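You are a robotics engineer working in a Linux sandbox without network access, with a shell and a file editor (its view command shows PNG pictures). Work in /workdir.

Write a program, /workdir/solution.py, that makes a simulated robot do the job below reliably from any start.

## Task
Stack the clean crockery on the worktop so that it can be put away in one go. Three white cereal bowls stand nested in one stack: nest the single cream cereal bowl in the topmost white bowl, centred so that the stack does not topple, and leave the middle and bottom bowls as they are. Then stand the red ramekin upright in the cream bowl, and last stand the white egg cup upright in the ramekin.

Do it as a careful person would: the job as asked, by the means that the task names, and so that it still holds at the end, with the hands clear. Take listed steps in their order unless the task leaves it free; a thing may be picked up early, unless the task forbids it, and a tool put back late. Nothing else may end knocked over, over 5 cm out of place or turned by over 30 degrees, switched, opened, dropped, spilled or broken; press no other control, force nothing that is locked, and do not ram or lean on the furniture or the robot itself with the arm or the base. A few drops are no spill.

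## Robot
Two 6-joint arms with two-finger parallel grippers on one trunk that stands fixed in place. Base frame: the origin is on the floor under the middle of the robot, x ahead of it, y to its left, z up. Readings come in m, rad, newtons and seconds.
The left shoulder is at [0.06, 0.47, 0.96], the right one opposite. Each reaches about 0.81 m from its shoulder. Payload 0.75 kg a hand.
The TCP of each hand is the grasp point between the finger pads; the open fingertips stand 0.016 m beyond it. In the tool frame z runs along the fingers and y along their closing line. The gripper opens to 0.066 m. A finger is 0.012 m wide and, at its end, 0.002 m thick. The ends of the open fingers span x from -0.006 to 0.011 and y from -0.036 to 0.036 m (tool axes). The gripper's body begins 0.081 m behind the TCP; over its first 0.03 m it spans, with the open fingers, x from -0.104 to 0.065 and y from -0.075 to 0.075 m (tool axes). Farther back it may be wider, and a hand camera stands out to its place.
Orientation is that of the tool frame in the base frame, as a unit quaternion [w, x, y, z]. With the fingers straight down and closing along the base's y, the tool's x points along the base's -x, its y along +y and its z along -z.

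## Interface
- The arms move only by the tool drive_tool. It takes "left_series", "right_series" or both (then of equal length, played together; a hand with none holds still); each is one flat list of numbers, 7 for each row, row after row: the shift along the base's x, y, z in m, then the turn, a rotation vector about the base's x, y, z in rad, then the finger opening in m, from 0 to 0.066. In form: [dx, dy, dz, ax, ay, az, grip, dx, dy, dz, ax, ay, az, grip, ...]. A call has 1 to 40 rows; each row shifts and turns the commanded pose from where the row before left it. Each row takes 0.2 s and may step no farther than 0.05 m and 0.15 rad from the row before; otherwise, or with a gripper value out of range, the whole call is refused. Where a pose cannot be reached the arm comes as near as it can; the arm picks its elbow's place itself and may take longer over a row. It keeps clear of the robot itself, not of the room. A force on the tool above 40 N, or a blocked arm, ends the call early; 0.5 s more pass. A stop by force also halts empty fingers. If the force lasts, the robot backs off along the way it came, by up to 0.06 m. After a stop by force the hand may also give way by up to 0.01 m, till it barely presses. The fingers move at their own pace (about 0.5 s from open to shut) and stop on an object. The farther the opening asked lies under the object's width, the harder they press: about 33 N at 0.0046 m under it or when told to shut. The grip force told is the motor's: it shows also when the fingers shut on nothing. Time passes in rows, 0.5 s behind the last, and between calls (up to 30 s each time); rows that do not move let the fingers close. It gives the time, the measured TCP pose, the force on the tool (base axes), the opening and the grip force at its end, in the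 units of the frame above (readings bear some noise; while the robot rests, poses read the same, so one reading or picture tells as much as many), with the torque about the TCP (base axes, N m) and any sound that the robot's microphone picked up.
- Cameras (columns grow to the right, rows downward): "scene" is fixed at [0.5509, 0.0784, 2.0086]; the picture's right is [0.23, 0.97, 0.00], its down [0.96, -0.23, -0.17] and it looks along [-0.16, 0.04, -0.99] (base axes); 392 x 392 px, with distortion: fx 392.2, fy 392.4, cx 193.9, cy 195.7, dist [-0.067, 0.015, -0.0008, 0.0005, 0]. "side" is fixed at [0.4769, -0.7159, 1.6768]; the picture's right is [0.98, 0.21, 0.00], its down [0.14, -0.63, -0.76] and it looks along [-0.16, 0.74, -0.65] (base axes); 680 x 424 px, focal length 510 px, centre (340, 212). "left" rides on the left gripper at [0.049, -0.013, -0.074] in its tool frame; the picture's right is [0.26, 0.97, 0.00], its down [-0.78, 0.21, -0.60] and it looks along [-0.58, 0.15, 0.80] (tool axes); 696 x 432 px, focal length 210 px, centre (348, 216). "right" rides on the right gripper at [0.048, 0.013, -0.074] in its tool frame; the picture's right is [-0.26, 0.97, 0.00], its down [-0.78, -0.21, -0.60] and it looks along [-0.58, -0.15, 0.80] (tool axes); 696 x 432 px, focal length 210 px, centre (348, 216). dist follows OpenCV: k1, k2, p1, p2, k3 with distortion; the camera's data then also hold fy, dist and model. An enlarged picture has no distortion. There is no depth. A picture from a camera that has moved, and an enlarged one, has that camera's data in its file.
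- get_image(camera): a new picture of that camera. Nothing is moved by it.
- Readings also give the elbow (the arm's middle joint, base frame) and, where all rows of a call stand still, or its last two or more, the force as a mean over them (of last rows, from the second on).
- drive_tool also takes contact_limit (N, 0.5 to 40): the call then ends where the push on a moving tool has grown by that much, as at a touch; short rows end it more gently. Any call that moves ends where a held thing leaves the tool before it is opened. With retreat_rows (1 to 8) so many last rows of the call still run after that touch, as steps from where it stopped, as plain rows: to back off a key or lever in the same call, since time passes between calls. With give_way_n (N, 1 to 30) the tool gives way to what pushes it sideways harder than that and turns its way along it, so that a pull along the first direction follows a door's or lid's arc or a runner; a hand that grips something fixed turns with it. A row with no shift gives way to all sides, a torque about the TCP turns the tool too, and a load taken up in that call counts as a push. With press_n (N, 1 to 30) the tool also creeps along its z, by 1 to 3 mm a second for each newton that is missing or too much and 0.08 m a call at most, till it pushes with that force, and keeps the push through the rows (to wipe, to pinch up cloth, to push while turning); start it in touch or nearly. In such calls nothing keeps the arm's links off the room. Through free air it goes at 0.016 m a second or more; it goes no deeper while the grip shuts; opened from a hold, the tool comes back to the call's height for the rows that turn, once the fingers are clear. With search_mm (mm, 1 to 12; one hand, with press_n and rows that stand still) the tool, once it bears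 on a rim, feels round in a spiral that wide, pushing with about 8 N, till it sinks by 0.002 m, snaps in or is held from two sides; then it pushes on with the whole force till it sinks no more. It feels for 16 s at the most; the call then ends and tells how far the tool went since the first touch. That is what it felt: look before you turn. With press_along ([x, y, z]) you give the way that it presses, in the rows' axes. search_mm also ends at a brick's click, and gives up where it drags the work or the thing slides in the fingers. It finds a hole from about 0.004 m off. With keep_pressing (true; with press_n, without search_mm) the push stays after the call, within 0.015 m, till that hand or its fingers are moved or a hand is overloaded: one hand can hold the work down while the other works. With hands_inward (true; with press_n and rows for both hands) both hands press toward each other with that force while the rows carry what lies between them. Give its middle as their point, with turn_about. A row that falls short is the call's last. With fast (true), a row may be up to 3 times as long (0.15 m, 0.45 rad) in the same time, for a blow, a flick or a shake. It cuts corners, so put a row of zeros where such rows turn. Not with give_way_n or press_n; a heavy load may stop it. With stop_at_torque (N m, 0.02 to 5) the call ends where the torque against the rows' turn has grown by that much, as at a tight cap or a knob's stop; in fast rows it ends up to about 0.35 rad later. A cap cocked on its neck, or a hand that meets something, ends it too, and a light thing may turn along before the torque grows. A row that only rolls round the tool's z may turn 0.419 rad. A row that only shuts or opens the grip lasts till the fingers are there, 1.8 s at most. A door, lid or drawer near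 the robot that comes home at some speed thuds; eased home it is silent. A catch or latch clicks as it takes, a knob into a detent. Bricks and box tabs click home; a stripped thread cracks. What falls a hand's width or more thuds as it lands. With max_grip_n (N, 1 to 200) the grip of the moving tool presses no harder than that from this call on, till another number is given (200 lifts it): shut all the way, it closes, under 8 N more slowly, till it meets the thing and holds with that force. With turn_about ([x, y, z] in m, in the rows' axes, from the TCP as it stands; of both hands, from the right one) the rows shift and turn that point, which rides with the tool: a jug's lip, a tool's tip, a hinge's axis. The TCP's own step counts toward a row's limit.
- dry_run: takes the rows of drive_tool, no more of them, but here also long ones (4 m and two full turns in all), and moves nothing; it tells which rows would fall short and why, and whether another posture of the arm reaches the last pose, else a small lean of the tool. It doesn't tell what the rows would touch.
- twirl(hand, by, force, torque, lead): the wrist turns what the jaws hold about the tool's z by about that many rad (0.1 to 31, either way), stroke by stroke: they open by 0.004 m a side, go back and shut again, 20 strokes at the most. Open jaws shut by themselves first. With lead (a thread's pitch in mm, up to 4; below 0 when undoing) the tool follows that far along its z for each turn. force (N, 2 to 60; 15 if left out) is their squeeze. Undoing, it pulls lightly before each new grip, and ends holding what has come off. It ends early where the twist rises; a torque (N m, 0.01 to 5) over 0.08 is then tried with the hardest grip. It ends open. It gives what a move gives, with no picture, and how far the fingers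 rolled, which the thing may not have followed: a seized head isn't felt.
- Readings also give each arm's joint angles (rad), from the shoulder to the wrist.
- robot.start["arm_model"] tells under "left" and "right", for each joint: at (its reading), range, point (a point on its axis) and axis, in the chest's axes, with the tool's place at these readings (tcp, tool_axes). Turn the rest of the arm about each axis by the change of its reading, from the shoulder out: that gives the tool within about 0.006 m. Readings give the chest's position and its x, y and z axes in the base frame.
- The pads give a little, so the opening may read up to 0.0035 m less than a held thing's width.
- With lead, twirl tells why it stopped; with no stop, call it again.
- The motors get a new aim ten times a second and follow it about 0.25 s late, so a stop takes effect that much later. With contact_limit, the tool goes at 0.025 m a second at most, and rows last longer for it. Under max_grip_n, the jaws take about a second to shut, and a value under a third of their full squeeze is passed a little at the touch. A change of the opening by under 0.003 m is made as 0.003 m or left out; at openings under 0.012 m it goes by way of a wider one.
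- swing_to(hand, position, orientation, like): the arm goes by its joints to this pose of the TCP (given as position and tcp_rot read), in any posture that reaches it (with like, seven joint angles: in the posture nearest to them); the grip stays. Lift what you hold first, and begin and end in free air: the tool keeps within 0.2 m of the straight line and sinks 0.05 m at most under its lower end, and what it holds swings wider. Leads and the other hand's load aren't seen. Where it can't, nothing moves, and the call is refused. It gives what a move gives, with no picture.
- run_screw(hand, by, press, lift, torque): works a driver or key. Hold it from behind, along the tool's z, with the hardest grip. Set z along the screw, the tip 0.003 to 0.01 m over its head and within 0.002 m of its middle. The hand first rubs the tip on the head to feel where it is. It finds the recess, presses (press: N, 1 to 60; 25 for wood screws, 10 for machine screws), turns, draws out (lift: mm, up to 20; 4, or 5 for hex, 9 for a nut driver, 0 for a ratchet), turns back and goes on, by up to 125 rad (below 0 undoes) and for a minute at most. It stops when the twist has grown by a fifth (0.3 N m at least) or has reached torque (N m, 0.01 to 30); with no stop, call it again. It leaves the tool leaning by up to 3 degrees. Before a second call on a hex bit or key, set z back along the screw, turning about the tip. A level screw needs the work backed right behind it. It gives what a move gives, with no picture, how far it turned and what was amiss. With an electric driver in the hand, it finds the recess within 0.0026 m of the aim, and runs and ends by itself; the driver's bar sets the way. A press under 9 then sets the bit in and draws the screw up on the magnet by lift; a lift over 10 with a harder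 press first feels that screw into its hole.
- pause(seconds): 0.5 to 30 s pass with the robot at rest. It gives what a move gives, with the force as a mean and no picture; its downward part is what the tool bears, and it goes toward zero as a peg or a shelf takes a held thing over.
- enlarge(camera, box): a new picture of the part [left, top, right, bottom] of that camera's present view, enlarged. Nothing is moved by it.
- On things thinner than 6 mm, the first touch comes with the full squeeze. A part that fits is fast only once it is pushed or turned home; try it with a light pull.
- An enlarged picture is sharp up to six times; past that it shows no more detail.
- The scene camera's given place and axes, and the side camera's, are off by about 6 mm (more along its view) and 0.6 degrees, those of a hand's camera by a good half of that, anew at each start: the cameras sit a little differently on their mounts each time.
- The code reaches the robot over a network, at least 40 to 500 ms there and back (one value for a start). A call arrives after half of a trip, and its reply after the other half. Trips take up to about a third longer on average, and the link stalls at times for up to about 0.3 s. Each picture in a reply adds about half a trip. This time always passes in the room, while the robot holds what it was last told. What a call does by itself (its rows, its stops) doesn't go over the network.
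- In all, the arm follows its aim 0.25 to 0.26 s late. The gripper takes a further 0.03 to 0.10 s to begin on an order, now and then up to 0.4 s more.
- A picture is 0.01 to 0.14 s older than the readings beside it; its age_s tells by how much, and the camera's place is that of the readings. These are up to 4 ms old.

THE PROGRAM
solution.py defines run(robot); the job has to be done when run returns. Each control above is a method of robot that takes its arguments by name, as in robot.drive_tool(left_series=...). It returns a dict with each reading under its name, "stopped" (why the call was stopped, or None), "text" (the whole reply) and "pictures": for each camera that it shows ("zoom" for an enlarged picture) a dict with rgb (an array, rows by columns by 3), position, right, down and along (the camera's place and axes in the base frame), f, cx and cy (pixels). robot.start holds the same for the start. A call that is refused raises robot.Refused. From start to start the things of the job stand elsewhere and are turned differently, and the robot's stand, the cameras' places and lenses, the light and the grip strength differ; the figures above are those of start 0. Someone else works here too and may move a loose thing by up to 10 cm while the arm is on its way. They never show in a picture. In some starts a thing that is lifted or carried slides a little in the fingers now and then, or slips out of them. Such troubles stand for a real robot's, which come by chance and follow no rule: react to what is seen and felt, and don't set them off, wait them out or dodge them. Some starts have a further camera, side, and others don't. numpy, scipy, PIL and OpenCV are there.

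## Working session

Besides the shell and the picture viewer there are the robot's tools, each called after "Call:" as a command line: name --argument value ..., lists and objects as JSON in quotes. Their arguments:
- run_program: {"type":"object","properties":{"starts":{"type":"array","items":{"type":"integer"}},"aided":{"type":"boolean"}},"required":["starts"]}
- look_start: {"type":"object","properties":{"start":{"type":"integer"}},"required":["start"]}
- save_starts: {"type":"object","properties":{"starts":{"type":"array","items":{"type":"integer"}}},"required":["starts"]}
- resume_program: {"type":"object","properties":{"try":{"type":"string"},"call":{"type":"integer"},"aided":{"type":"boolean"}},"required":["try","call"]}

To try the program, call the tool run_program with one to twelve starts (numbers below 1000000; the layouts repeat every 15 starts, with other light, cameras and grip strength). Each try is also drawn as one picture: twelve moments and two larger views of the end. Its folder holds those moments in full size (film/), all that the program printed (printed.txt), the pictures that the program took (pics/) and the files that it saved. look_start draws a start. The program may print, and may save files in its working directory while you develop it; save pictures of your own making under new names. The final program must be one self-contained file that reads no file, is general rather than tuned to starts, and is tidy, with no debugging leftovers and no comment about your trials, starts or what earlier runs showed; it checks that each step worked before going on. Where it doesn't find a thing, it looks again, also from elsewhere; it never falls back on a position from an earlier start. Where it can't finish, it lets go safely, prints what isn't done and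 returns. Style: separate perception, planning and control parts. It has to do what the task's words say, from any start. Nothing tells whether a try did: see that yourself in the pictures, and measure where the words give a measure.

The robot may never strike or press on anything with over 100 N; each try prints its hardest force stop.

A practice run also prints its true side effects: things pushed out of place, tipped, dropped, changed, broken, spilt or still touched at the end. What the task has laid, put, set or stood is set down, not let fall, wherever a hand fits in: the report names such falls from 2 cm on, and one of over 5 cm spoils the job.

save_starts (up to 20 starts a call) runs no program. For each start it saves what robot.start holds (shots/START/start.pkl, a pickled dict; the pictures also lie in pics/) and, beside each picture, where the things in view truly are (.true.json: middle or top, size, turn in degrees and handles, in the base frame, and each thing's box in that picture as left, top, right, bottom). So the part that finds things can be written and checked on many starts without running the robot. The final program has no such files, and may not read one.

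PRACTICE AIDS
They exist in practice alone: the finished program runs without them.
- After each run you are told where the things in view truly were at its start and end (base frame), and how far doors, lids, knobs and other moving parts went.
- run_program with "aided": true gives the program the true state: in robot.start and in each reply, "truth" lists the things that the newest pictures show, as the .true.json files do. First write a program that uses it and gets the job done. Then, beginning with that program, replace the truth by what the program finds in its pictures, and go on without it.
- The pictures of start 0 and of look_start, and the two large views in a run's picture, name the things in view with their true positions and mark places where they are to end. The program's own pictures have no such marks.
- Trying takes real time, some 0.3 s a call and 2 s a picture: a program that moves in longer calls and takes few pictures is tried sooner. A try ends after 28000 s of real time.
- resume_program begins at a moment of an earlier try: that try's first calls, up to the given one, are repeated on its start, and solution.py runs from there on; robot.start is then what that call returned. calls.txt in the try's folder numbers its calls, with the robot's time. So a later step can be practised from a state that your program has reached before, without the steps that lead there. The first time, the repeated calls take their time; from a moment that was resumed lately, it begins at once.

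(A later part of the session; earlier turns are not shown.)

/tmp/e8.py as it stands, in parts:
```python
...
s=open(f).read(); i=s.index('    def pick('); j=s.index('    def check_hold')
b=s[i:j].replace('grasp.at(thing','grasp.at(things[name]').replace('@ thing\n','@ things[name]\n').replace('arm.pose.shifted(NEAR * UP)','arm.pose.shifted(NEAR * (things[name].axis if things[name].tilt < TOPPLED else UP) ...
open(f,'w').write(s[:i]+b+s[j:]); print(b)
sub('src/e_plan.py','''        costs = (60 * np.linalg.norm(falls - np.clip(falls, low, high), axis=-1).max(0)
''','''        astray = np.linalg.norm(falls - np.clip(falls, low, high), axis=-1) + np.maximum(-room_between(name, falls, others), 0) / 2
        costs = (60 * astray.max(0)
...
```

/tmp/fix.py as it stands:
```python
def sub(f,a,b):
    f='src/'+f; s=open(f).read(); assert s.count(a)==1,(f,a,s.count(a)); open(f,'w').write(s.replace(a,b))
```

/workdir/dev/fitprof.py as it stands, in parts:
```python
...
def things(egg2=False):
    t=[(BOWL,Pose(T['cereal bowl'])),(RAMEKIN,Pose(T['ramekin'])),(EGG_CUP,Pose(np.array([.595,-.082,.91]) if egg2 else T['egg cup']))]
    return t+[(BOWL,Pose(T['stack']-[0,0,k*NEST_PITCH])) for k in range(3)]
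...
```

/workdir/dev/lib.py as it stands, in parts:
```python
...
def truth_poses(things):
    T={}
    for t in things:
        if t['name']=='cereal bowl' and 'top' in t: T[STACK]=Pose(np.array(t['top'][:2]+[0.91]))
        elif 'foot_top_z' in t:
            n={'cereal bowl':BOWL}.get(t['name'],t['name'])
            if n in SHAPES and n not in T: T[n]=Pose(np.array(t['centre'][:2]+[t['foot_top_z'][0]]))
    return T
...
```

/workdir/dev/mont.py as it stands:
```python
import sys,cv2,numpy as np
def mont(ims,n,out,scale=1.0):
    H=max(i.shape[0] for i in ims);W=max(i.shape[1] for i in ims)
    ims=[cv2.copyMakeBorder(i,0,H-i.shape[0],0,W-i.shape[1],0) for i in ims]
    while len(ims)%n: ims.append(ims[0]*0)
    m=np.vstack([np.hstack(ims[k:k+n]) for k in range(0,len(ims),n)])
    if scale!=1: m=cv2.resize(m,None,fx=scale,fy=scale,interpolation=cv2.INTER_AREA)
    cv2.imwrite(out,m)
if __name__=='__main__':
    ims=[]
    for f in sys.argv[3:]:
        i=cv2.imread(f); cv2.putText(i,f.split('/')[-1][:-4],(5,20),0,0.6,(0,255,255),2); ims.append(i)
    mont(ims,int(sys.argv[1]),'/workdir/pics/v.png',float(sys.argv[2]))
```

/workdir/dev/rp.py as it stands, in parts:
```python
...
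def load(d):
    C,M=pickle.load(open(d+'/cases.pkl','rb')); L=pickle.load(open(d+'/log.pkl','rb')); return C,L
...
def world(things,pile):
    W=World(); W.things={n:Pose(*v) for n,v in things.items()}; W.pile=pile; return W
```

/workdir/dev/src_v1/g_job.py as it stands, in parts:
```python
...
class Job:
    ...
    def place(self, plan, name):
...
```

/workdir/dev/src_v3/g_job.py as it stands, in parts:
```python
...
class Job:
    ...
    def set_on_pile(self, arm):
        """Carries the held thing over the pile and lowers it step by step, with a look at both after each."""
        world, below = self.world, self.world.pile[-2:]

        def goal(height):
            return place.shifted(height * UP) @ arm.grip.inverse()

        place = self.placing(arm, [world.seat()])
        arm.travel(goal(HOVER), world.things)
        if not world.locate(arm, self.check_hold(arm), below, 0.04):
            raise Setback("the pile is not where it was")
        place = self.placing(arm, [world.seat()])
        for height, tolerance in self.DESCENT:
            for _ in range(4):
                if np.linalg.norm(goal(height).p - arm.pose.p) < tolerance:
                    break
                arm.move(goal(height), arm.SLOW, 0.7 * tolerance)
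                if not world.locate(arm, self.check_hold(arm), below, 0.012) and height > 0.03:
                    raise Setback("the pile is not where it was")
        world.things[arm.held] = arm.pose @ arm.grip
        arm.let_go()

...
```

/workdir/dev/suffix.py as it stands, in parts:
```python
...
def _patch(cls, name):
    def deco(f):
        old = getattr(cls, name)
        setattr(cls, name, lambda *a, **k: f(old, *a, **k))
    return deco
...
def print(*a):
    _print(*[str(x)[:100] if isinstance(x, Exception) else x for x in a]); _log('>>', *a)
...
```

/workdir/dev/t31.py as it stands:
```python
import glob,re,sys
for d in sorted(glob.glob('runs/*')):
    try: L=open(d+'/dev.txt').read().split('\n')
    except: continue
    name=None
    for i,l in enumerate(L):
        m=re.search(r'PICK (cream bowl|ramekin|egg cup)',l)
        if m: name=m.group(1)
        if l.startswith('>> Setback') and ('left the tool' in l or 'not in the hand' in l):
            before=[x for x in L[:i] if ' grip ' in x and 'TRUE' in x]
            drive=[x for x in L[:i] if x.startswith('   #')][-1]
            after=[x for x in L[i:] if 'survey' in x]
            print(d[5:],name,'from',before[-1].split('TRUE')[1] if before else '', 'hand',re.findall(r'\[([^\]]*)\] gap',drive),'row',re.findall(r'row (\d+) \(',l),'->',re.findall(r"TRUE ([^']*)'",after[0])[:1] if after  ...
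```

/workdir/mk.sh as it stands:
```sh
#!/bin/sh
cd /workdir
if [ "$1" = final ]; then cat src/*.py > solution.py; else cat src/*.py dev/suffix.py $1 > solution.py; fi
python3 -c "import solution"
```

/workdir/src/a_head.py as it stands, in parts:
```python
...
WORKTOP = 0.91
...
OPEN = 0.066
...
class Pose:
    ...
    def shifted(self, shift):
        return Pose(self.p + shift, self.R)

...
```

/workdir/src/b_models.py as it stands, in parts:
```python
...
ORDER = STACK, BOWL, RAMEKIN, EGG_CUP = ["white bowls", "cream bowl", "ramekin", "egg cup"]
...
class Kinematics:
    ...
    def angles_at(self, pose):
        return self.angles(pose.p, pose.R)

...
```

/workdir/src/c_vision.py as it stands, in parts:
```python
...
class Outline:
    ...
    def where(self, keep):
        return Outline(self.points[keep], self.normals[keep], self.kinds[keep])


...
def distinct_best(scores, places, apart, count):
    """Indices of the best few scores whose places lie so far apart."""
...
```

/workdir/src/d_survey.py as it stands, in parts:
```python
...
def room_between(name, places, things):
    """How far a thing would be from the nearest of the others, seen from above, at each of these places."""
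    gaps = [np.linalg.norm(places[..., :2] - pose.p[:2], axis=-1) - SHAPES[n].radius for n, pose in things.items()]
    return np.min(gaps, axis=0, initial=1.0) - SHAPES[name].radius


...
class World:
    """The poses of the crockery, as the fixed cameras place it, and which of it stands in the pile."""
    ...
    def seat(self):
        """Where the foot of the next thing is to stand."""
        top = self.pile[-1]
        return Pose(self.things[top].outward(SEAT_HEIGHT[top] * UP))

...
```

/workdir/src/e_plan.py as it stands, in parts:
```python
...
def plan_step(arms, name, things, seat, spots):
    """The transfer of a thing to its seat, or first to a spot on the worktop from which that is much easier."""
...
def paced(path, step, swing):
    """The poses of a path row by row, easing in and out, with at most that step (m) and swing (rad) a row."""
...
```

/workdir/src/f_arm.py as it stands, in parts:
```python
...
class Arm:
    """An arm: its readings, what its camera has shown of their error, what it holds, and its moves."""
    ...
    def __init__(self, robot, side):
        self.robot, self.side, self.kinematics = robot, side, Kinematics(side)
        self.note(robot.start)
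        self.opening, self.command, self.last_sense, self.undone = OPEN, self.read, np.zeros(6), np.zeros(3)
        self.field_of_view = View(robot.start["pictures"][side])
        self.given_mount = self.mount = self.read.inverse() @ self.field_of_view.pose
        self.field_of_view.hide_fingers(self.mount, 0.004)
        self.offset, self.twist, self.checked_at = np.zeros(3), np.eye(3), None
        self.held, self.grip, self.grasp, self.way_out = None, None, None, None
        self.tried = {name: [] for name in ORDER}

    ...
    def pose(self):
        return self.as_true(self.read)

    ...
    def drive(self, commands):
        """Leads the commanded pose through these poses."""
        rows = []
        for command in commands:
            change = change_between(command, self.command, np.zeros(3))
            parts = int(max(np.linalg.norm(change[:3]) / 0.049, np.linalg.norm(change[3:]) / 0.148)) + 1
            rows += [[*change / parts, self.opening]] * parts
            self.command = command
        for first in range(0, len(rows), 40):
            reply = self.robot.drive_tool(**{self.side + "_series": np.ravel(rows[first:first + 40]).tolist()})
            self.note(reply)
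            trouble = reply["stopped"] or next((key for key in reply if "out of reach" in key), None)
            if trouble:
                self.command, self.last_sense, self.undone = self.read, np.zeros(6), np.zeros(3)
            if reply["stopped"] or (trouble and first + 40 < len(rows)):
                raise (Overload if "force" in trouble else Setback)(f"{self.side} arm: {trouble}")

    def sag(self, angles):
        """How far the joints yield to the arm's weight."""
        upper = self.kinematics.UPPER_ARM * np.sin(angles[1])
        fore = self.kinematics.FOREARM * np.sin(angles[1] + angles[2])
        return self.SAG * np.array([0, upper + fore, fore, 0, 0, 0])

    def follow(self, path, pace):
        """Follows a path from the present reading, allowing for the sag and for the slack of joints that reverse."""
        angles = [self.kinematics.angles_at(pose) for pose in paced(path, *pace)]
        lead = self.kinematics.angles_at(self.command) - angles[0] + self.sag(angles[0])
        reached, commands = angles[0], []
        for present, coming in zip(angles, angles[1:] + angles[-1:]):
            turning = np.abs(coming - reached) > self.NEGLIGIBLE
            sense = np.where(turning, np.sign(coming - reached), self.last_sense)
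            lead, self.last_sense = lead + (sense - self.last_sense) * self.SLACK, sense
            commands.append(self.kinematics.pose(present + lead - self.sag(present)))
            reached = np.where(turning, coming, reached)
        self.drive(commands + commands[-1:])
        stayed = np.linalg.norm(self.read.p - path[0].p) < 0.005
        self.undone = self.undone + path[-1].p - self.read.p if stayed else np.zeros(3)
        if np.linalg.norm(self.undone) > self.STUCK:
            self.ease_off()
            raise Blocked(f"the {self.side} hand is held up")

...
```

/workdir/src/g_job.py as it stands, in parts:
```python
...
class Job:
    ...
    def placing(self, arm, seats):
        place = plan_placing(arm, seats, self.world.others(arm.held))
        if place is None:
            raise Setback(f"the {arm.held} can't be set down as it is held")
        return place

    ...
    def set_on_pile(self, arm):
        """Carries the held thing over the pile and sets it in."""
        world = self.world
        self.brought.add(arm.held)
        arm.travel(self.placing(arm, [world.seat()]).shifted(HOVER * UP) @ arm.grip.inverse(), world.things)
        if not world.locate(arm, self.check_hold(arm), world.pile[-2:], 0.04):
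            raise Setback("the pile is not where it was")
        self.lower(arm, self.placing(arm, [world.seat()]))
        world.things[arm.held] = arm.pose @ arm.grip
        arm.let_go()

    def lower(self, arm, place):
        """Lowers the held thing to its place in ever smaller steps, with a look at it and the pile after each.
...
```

```bash
cd /workdir; cat > /tmp/t.py <<'E'
exec(open('/tmp/fix.py').read())
f,g='f_arm.py','g_job.py'
sub(f,"""        self.opening, self.command, self.last_sense, self.undone = OPEN, self.read, np.zeros(6), np.zeros(3)
""","""        self.opening, self.command, self.last_sense, self.undone = OPEN, self.read, np.zeros(6), np.zeros(3)
        self.free_lead, self.interrupted = self.lead(), False
""")
sub(f,"""                self.command, self.last_sense, self.undone = self.read, np.zeros(6), np.zeros(3)
""","""                self.command, self.undone, self.interrupted = self.read, np.zeros(3), True
""")
sub(f,'''    def follow(self, path, pace):
        """Follows a path from the present reading, allowing for the sag and for the slack of joints that reverse."""
        angles = [self.kinematics.angles_at(pose) for pose in paced(path, *pace)]
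        lead = self.kinematics.angles_at(self.command) - angles[0] + self.sag(angles[0])
        reached, commands = angles[0], []
        for present, coming in zip(angles, angles[1:] + angles[-1:]):
            turning = np.abs(coming - reached) > self.NEGLIGIBLE
            sense = np.where(turning, np.sign(coming - reached), self.last_sense)
            lead, self.last_sense = lead + (sense - self.last_sense) * self.SLACK, sense
            commands.append(self.kinematics.pose(present + lead - self.sag(present)))
            reached = np.where(turning, coming, reached)
        self.drive(commands + commands[-1:])
''','''    def lead(self):
        """How far the command is ahead of the joints, beyond what their sag and slack account for."""
        commanded, reached = (self.kinematics.angles_at(pose) for pose in (self.command, self.read))
        return commanded - reached + self.sag(reached) - self.last_sense * self.SLACK

    def follow(self, path, pace):
        """Follows a path from the present reading, allowing for the sag and for the slack of joints that reverse.
        A stop sets the command back to the reading; then the lead of the last free move is restored."""
        angles = [self.kinematics.angles_at(pose) for pose in paced(path, *pace)]
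        lead, self.interrupted = self.free_lead if self.interrupted else self.lead(), False
        if not self.undone.any():
            self.free_lead = lead
        reached, commands = angles[0], []
        for present, coming in zip(angles, angles[1:] + angles[-1:]):
            turning = np.abs(coming - reached) > self.NEGLIGIBLE
            self.last_sense = np.where(turning, np.sign(coming - reached), self.last_sense)
            commands.append(self.kinematics.pose(present + lead + self.last_sense * self.SLACK - self.sag(present)))
            reached = np.where(turning, coming, reached)
        self.drive(commands + commands[-1:])
''')
sub(g,"""        self.lower(arm, self.placing(arm, [world.seat()]))
        world.things[arm.held] = arm.pose @ arm.grip
""","""        place = self.placing(arm, [world.seat()])
        self.lower(arm, place)
        world.things[arm.held] = (arm.pose @ arm.grip).shifted(world.seat().p - place.p)
""")
E
python3 /tmp/t.py; ./mk.sh; python3 dev/t31.py 2>&1 | tail -40 | cut -c1-220; grep -c "out of reach" runs/02*/dev.txt runs/019*/dev.txt runs/018*/dev.txt | grep -v ':0'
```

```text
008_start20 ramekin from  hand [' 330.7 -201.  1066.9'] row ['7'] -> ['[ 289. -223.  933.] tilt 0'] Not done
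008_start20 ramekin from  hand [' 284.4 -164.9 1067.1'] row ['7'] -> ['[  7943. -32051. -60022.] tilt 163'] Not done
008_start31 ramekin from  hand [' 310.8 -420.6  985.8'] row ['8'] -> ['[ 335. -387.  933.] tilt 0'] Done: al
009_start20 ramekin from  [ 347. -271.  933.] tilt 1 hand [' 314.8 -249.1  987.2'] row ['8'] -> ['[ 346. -271.  933.] tilt 0'] Done: al
009_start26 ramekin from  [ 425. -178.  934.] tilt 1 hand [' 440.2 -223.3  997.1'] row ['9'] -> ['[ 424. -179.  933.] tilt 0'] Done: al
009_start26 ramekin from  [ 421. -181.  935.] tilt 3 hand [' 439.7 -226.4  996.9'] row ['10'] -> ['[ 426. -190.  933.] tilt 0'] Done: al
009_start9 ramekin from  [ 326. -416.  933.] tilt 0 hand [' 310.  -452.4  993.2'] row ['10'] -> ['[ 326. -420.  933.] tilt 0'] Done: al
010_start10 cream bowl from  [475.  57. 954.] tilt 20 hand [' 453.1  117.7 1053.8'] row ['7'] -> ['[470. 101. 944.] tilt 0'] Not done
012_start10 cream bowl from  [ 406. -115. 1059.] tilt 28 hand [' 506.4   74.5 1111.3'] row ['12'] -> ['[508.  75. 944.] tilt 0'] Not done
012_start10 ramekin from  [ 382. -346.  971.] tilt 1 hand [' 415.2 -304.6 1019.3'] row ['8'] -> ['[ 400. -319.  956.] tilt 70'] Not done
013_start43 ramekin from  [ 360. -313.  933.] tilt 0 hand [' 328.1 -344.2  991.2'] row ['8'] -> ['[ 357. -311.  933.] tilt 0'] Done: al
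014_start10 ramekin from  [ 382. -347.  954.] tilt 3 hand [' 487.  -274.3 1013.4'] row ['15'] -> ['[ 491. -289.  933.] tilt 0'] Done: al
017_start6 cream bowl from  [487. -46. 951.] tilt 15 hand [' 343.   -78.9 1026.2'] row ['8'] -> ['[419. -28. 944.] tilt 0'] Not done
018_start64 cream bowl from  [375. 167. 967.] tilt 7 hand [' 382.1  139.4 1022.1'] row ['14'] -> ['[425.  86. 944.] tilt 0'] Done: al
019_start101 ramekin from  [ 485. -174.  983.] tilt 3 hand [' 481.3 -137.1 1134.8'] row ['9'] -> ['[ 473. -129.  953.] tilt 39'] Not done
019_start86 cream bowl from  [482. 205. 979.] tilt 4 hand [' 432.4  210.5 1042.9'] row ['8'] -> ['[466. 244. 944.] tilt 0'] Done: al
020_start101 egg cup from  [ 559. -254.  941.] tilt 0 hand [' 551.7 -264.   996.2'] row ['10'] -> ['[ 558. -256.  941.] tilt 0'] Done: al
021_start108 ramekin from  [ 530. -286.  933.] tilt 0 hand [' 488.1 -280.2  986.4'] row ['9'] -> ['[ 529. -288.  933.] tilt 0'] Done: al
```

```bash
cd /workdir; cat > dev/hook4.py <<'E'


_run2 = run; _STOPS = {BOWL: 'lift', RAMEKIN: 'pile'}; _J = {}
class _Stopping:
    def __init__(s, robot): s.r = robot; s.start = robot.start; s.Refused = robot.Refused
    def __getattr__(s, n): return getattr(s.r, n)
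    def drive_tool(s, **k):
        for arm in _J['job'].arms:
            rows = k.get(arm.side + '_series')
            if rows and arm.held in _STOPS:
                dz = np.reshape(rows, (-1, 7))[:, 2].sum()
                if (dz > 0.025 and _STOPS[arm.held] == 'lift') or (dz < -0.025 and arm.pose.p[2] > 1.08):
                    del _STOPS[arm.held]; k['contact_limit'] = 0.5
        return s.r.drive_tool(**k)
@_patch(Job, '__init__')
def _(old, s, robot): old(s, robot); _J['job'] = s
def run(robot): _run2(_Stopping(robot))
E
./mk.sh dev/hook4.py
```

```text
(no output)
```

Call:
run_program --starts '[116,123]' --aided true

```text
start 116: the program ran to its end; ended at 336 s after 166 calls; force stops 0; side effects: none; picture: runs/022_start116/film.png
truly, at the start (base frame, m): cereal bowl middle [0.594, 0.227, 0.944], turned -173.0 degrees; cereal bowl top [0.529, -0.03, 0.967], turned -90.0 degrees; ramekin middle [0.427, -0.175, 0.933], turned -169.0 degrees; bowl top [0.594, 0.227, 0.918], turned -173.0 degrees; egg cup middle [0.559, -0.254, 0.941], turned -90.0 degrees; ramekin top [0.427, -0.175, 0.918], turned -169.0 degrees; right hotplate lid middle [0.617, 0.625, 0.904], turned to -0.0 degrees (shut 0.0, open 88.0)
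truly, at the end (base frame, m): cereal bowl middle [0.53, -0.032, 1.018], turned 96.0 degrees; cereal bowl top [0.529, -0.03, 0.967], turned -90.0 degrees; ramekin middle [0.531, -0.032, 1.022], turned -164.0 degrees; bowl top [0.53, -0.032, 0.992], turned 96.0 degrees; egg cup middle [0.529, -0.033, 1.038], turned -72.0 degrees; ramekin top [0.531, -0.032, 1.007], turned -164.0 degrees; right hotplate lid middle [0.617, 0.625, 0.904], turned to -0.0 degrees (shut 0.0, open 88.0)
truly, parts that move: right hotplate lid turns from 0 (shut) to 88 (open) degrees: -0 at the start, -0 to -0 on the way, -0 at the end; right unit top drawer slides from 0 (shut) to 420 (open) mm: 0 at the start, 0 to 0 on the way, 0 at the end; salt mill head turns from 0 (shut) to 360 (open) degrees: 0 at the start, 0 to 0 on the way, 0 at the end
t21 PICK cream bowl left cost 5.4 depth 18 skew -30
Setback: the cream bowl is no longer before the fingers
t46 PICK cream bowl left cost 5.4 depth 18 skew -30
Setback: left arm: stopped in row 3 (left hand): the force on the tool changed by as much as was asked; the c
t92 PICK cream bowl left cost 5.5 depth 18 skew -30
t160 PICK ramekin right cost 10.1 depth 18 skew 30
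Setback: right arm: stopped in row 1 (right hand): the force on the tool changed by as much as was asked; the
t224 PICK ramekin right cost 10.6 depth 18 skew 30
t283 PICK egg cup right cost 4.0 depth 18 skew -45
Done: all is stacked.
end t336 calls 167 pictures 64 cpu 68

start 123: the program ran to its end; ended at 410 s after 201 calls; force stops 0; side effects: none; picture: runs/022_start123/film.png
truly, at the start (base frame, m): cereal bowl middle [0.62, 0.135, 0.944], turned -157.0 degrees; cereal bowl top [0.551, -0.13, 0.967], turned -90.0 degrees; ramekin middle [0.411, -0.314, 0.933], turned -179.0 degrees; bowl top [0.62, 0.135, 0.918], turned -157.0 degrees; egg cup middle [0.646, -0.313, 0.941], turned -80.0 degrees; ramekin top [0.411, -0.314, 0.918], turned -179.0 degrees; right hotplate lid middle [0.667, 0.525, 0.904], turned to -0.0 degrees (shut 0.0, open 88.0)
truly, at the end (base frame, m): cereal bowl middle [0.551, -0.13, 1.018], turned 180.0 degrees; cereal bowl top [0.551, -0.13, 0.967], turned -90.0 degrees; ramekin middle [0.55, -0.13, 1.022], turned -142.0 degrees; bowl top [0.551, -0.13, 0.992], turned 180.0 degrees; egg cup middle [0.552, -0.127, 1.038], turned -70.0 degrees; ramekin top [0.55, -0.131, 1.007], turned -142.0 degrees
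truly, parts that move: right hotplate lid turns from 0 (shut) to 88 (open) degrees: -0 at the start, -0 to -0 on the way, -0 at the end; right unit top drawer slides from 0 (shut) to 420 (open) mm: 0 at the start, 0 to 0 on the way, 0 at the end; salt mill head turns from 0 (shut) to 360 (open) degrees: 0 at the start, 0 to 0 on the way, 0 at the end
t24 PICK cream bowl left cost 1.3 depth 21 skew -20 RELAY
Setback: the cream bowl is no longer before the fingers
t52 PICK cream bowl left cost 0.4 depth 21 skew 0 RELAY
Setback: left arm: stopped in row 2 (left hand): the force on the tool changed by as much as was asked; the c
t97 PICK cream bowl left cost 0.3 depth 21 skew -0 RELAY
t143 PICK cream bowl right cost 2.4 depth 18 skew -10
t215 PICK ramekin right cost 8.3 depth 18 skew 20
Setback: right arm: stopped in row 3 (right hand): the force on the tool changed by as much as was asked; the
t276 PICK ramekin right cost 8.1 depth 18 skew 20
t348 PICK egg cup right cost 2.2 depth 19 skew -40
Done: all is stacked.
end t410 calls 202 pictures 79 cpu 76
```

```bash
cd /workdir; grep -h -A4 'Setback.*force' runs/022_*/dev.txt | grep -v '^P\|Setback' | cut -c1-140
```

```text
   #25 t62 l rows 7 want [-47.6  14.7  30.3] miss [ 1.5  0.5 -3.5]  [ 457.9  285.5 1001.9] gap 4.1 f 33 F [15. -8. -5.]  
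   #27 t66 l rows 7 want [ -2.4  -0.2 -14.8] miss [-0.7 -0.6  0.6]  [455.3 285.  988.2] gap 4.2 f 33 F [ 13. -11.  -4.]  
--
   #86 t190 r rows 18 want [ -75.4 -116.6 -150.4] miss [-1.2 -2.8 16.5]  [ 460.  -199.2  996.9] gap 5.4 f 33 F [1. 2. 6.]  
   #87 t192 r rows 7 want [  1.2   2.8 -16.5] miss [-1.3 -0.6 -0.7]  [ 459.9 -197.   979.7] gap 5.4 f 33 F [ 1. -0.  3.]  
--
   #24 t65 l rows 7 want [-45.2 -10.7  29.2] miss [ 2.1  0.4 -5.6]  [450.3 153.8 997.2] gap 4.0 f 32 F [ 18. -15.  -1.]  
   #26 t70 l rows 6 want [ -2.6  -0.8 -12.6] miss [-1.4  0.5 -0.5]  [446.4 153.8 984.2] gap 4.0 f 33 F [ 18. -15.  -0.]  
--
   #110 t242 r rows 18 want [-126.5   84.3 -150.8] miss [-2.7  1.1  3.3]  [379.4 -38.5 985.5] gap 5.3 f 32 F [7. 6. 3.]  
   #112 t244 r rows 8 want [  1.8  -1.4 -21.3] miss [-2.2 -0.4  4.2]  [379.9 -40.  968.3] gap 5.3 f 33 F [5. 7. 3.]  
```

```bash
cd /workdir/dev; cat t7.py | head -40; cat lib.py | head -30
```

```text
from lib import *
np.set_printoptions(precision=2)
r=pickle.load(open('/workdir/shots/0/start.pkl','rb'))
class R: start=r
arms=[Arm(R,'left'),Arm(R,'right')]
for i in map(int,sys.argv[1:]) if len(sys.argv)>1 else range(15):
    T=truth_poses(json.load(open(f'/workdir/shots/{i}/pics/000_scene.true.json'))['things'])
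    v=View(pickle.load(open(f'/workdir/shots/{i}/start.pkl','rb'))['pictures']['scene'])
    W=World(); W.survey(v,ORDER); S=dict(W.things); W.things=T
    for n in (BOWL,RAMEKIN,EGG_CUP):
      for k in range(3):
        t0=time.time(); seat=W.seat(); spots=free_spots(v,n,S,W.area) if k==0 else []
        spots=[Pose(np.r_[(x.p+T[STACK].p-S[STACK].p)[:2],WORKTOP]) for x in spots]
        P=plan_step(arms,n,T,seat,spots)
        if P.arm:
            g=P.grasp; K=P.arm.kinematics; a=g.at(T[n]); arm=P.arm; arm.grip=g.loaded(g.tool).inverse(); arm.grasp=g; r0=arm.read; arm.read=a.shifted(.04*UP); arm.held=n; arm.gap=0.004 if n!=EGG_CUP else 0.045
            e=plan_placing(arm,[P.seat],W.others(n)); t1=time.time(); rise=plan_rise(arm,e,W.others(n),W.area); t1=time.time()-t1; arm.read=r0; b=e@arm.grip.inverse()
            tip=g.tool.outward(FINGER_TIP)
            room=clearance(b.outward(hand_skin(g.release)),W.others(n)); rp=clearance(a.outward(hand_skin(g.opening)),W.others(n))
            sign=np.sign(g.tool.R[:2,1]@tip[:2])
            print(i,n[:5],P.arm.side[0],'cost %.1f d%.0f skew %+.0f/%+.0f open %.0f at %+4.0f'%(P.cost,(SHAPES[n].height-tip[2])*1e3,np.degrees(np.arcsin(-g.tool.R[:,0]@g.way)),sign,g.opening*1e3,np.degrees(np.arctan2(tip[1],tip[0]))),'span %.3f %.3f'%tuple(np.linalg.norm(K.wrist(x.p,x.R)) for x in(a,b)),'room %.0f %.0f'%(rp.min()*1e3,room.min()*1e3),len(spots),'%.0fs'%(time.time()-t0),(f'rise {(rise.p-T[n].p)[:2]}' if rise else 'NO RISE') if P.seat is seat else f'RELAY {T[n].p[:2]}->{P.seat.p[:2]}',flush=True)
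            T[n]=P.seat
            if P.seat is seat: break
        else: print(i,n,'none',len(spots)); T[n]=seat; break
      W.pile.append(n)
import sys,pickle,glob,time,json
sys.path.insert(0,'/workdir/dev')
from mont import mont
exec(''.join(open(f).read() for f in sorted(glob.glob('/workdir/src/*.py'))))
np.set_printoptions(precision=1,suppress=True,linewidth=200)
def read_pose(r,h):
    q=r[h+'_tcp_rot']; return Pose(np.array(r[h+'_position']), Rotation.from_quat([q[1],q[2],q[3],q[0]]).as_matrix())
def truth_poses(things):
    T={}
    for t in things:
        if t['name']=='cereal bowl' and 'top' in t: T[STACK]=Pose(np.array(t['top'][:2]+[0.91]))
        elif 'foot_top_z' in t:
            n={'cereal bowl':BOWL}.get(t['name'],t['name'])
            if n in SHAPES and n not in T: T[n]=Pose(np.array(t['centre'][:2]+[t['foot_top_z'][0]]))
    return T
def draw(F,poses,names,s=1,text=''):
    v=np.clip(F.view.rgb[:,:,::-1],0,255).astype(np.uint8).copy()
    cs,_=cv2.findContours(F.view.hidden,cv2.RETR_LIST,cv2.CHAIN_APPROX_NONE); cv2.drawContours(v,cs,-1,(255,128,0),1)
    v=cv2.resize(v,None,fx=s,fy=s,interpolation=cv2.INTER_CUBIC)
    for n in names:
        o=F.outline(poses,n,6.0); u=F.view.pixels(F.in_camera(poses,n).outward(o.points)); k=F.view.shows(u)
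        for p,kk in zip(u[k],o.kinds[k]): cv2.circle(v,tuple(((p+.5)*s*16-8).astype(int)),16,[(0,255,0),(255,255,0),(255,0,255),(0,128,255)][kk],-1,cv2.LINE_AA,4)
    cv2.putText(v,text,(5,20),0,0.6,(0,255,255),2)
    return v
```

```bash
cd /workdir/dev; cat > t41.py <<'E'
from lib import *
np.set_printoptions(precision=2)
r=pickle.load(open('/workdir/shots/0/start.pkl','rb'))
class R: start=r
arms=[Arm(R,'left'),Arm(R,'right')]
def spots_of(name,things,area):
    others={n:p for n,p in things.items() if n!=name}
    ranges=[np.arange(l+0.015,h,0.015) for l,h in area]
    places=np.reshape(list(itertools.product(*ranges,[WORKTOP])),(-1,3)); places=places[room_between(name,places,others)>0.025]
    merits=np.minimum(room_between(name,places,others),0.06)-2*np.hypot(places[:,0],np.abs(places[:,1])+0.47)
    return [Pose(places[k]) for k in distinct_best(merits,places,0.05,12)]
def play(T):
    W=World(); W.things=T; W.places_seen=[p.p[:2] for p in T.values()]; out=[]
    for n in (BOWL,RAMEKIN,EGG_CUP):
        s=''
        for k in range(3):
            seat=W.seat(); P=plan_step(arms,n,T,seat,spots_of(n,T,W.area))
            s+=(P.arm.side[0]+'%.0f'%P.cost) if P.arm else 'NONE'
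            T[n]=P.seat or seat
            if T[n] is seat: break
        T[n]=seat; W.pile.append(n); out.append(s)
    return out
def dist(p): return np.hypot(p[0]-0.06,0.47-abs(p[1]))
if sys.argv[1]=='map':
    for x,y in [(0.55,-0.05),(0.55,0.0),(0.55,0.05),(0.58,0.0),(0.61,0.0),(0.61,-0.1),(0.64,-0.2),(0.66,-0.1),(0.5,0.1),(0.55,0.12)]:
        T={STACK:[x,y],BOWL:[0.5,y+0.24],RAMEKIN:[0.38,y-0.2],EGG_CUP:[0.55,y-0.2]}
        print((x,y),'%.3f'%dist((x,y)),play({n:Pose(np.r_[p,WORKTOP]) for n,p in T.items()}),flush=True)
else:
    rng=np.random.default_rng(1)
    for i in range(45):
        T0=truth_poses(json.load(open(f'/workdir/shots/{i%15}/pics/000_scene.true.json'))['things'])
        while True:
            T={n:p.shifted(np.r_[rng.uniform(-.07,.07,2),0]) for n,p in T0.items()}
            if all(room_between(n,T[n].p,{m:p for m,p in T.items() if m!=n})>0.012 and dist(T[n].p)<0.68 and T[n].p[0]>0.31 for n in T): break
        desc=' '.join('%.2f,%.2f'%tuple(T[n].p[:2]) for n in ORDER); o=play(T)
        print(i,desc if any('NONE' in s for s in o) or max(int(x) for s in o for x in __import__('re').findall(r'\d+',s))>11 else '',*o,end=' | ',flush=True)
E
(timeout 560 python3 t41.py map > a.out 2>&1 &); timeout 560 python3 t41.py rnd > b.out 2>&1; cat a.out b.out
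```

```text
(0.55, -0.05) 0.645 ['l0r3', 'r12', 'r4']
(0.55, 0.0) 0.679 ['l5', 'r16', 'r6']
(0.55, 0.05) 0.645 ['l3', 'r0l12', 'r1l4']
(0.58, 0.0) 0.701 ['l7', 'r38', 'r9']
(0.61, 0.0) 0.723 ['l9', 'NONE', 'r16']
(0.61, -0.1) 0.663 ['l0r4', 'r15', 'r5']
(0.64, -0.2) 0.640 ['r4', 'r11', 'r4']
(0.66, -0.1) 0.705 ['l0r8', 'NONE', 'r10']
(0.5, 0.1) 0.575 ['l2', 'r1l5', 'r1l2']
(0.55, 0.12) 0.602 ['l2', 'l9', 'r2l2']
0  l1 r9 r3 | 1  r2 r1 r2 | 2  l0r3 r2 r1 | 3  l1r2 r6 r3 | 4  l0r2 r1 r1 | 5  l0r2 r4 r3 | 6  r2 r1 r1 | 7  l2 r5 r5 | 8  l1 r9 r3 | 9  r1 r3 r1 | 10  l0r1 r2 r1 | 11 0.50,0.01 0.59,0.27 0.43,-0.22 0.62,-0.27 l3 r14 r4 | 12  l2 r7 r2 | 13  l0r1 r2 r1 | 14  l0r4 r2 r2 | 15  l0r2 r5 r2 | 16  r4 r1 r0 | 17  l0r2 r2 r1 | 18 0.58,-0.08 0.57,0.20 0.39,-0.25 0.69,-0.25 l0r4 r12 r5 | 19  l3 r1 r1 | 20  l4 r4 r3 | 21  r2 r1 r0 | 22  l2 r4 l7 | 23  l1 r0l6 r1l2 | 24  l0r1 r1 r2 | 25  l3 r2 r1 | 26  l3 r11 r4 | 27  l2 r6 r2 | 28  l0r1 r2 r0 | 29  l3 r1 r1 | 30  l1 r7 r2 | 31  r3 r1 r0 | 32  r5 r2 r2 | 33 0.58,-0.08 0.64,0.20 0.47,-0.35 0.71,-0.33 l1r4 r14 r4 | 34  l0r2 r2 r1 | 35  l2 r3 r1 | 36  r5 r2 r1 | 37  l2 r5 r4 | 38  l1 r5 r5 | 39  r1 r2 r1 | 40  l4 r2 r1 | 41 0.49,0.01 0.64,0.20 0.46,-0.12 0.51,-0.20 l3 r12 r4 | 42  l3 r6 r2 | 43  l4 r1 r1 | 44  l4 r1 r1 | 
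```

```bash
cd /workdir; ./mk.sh
```

```text
(no output)
```

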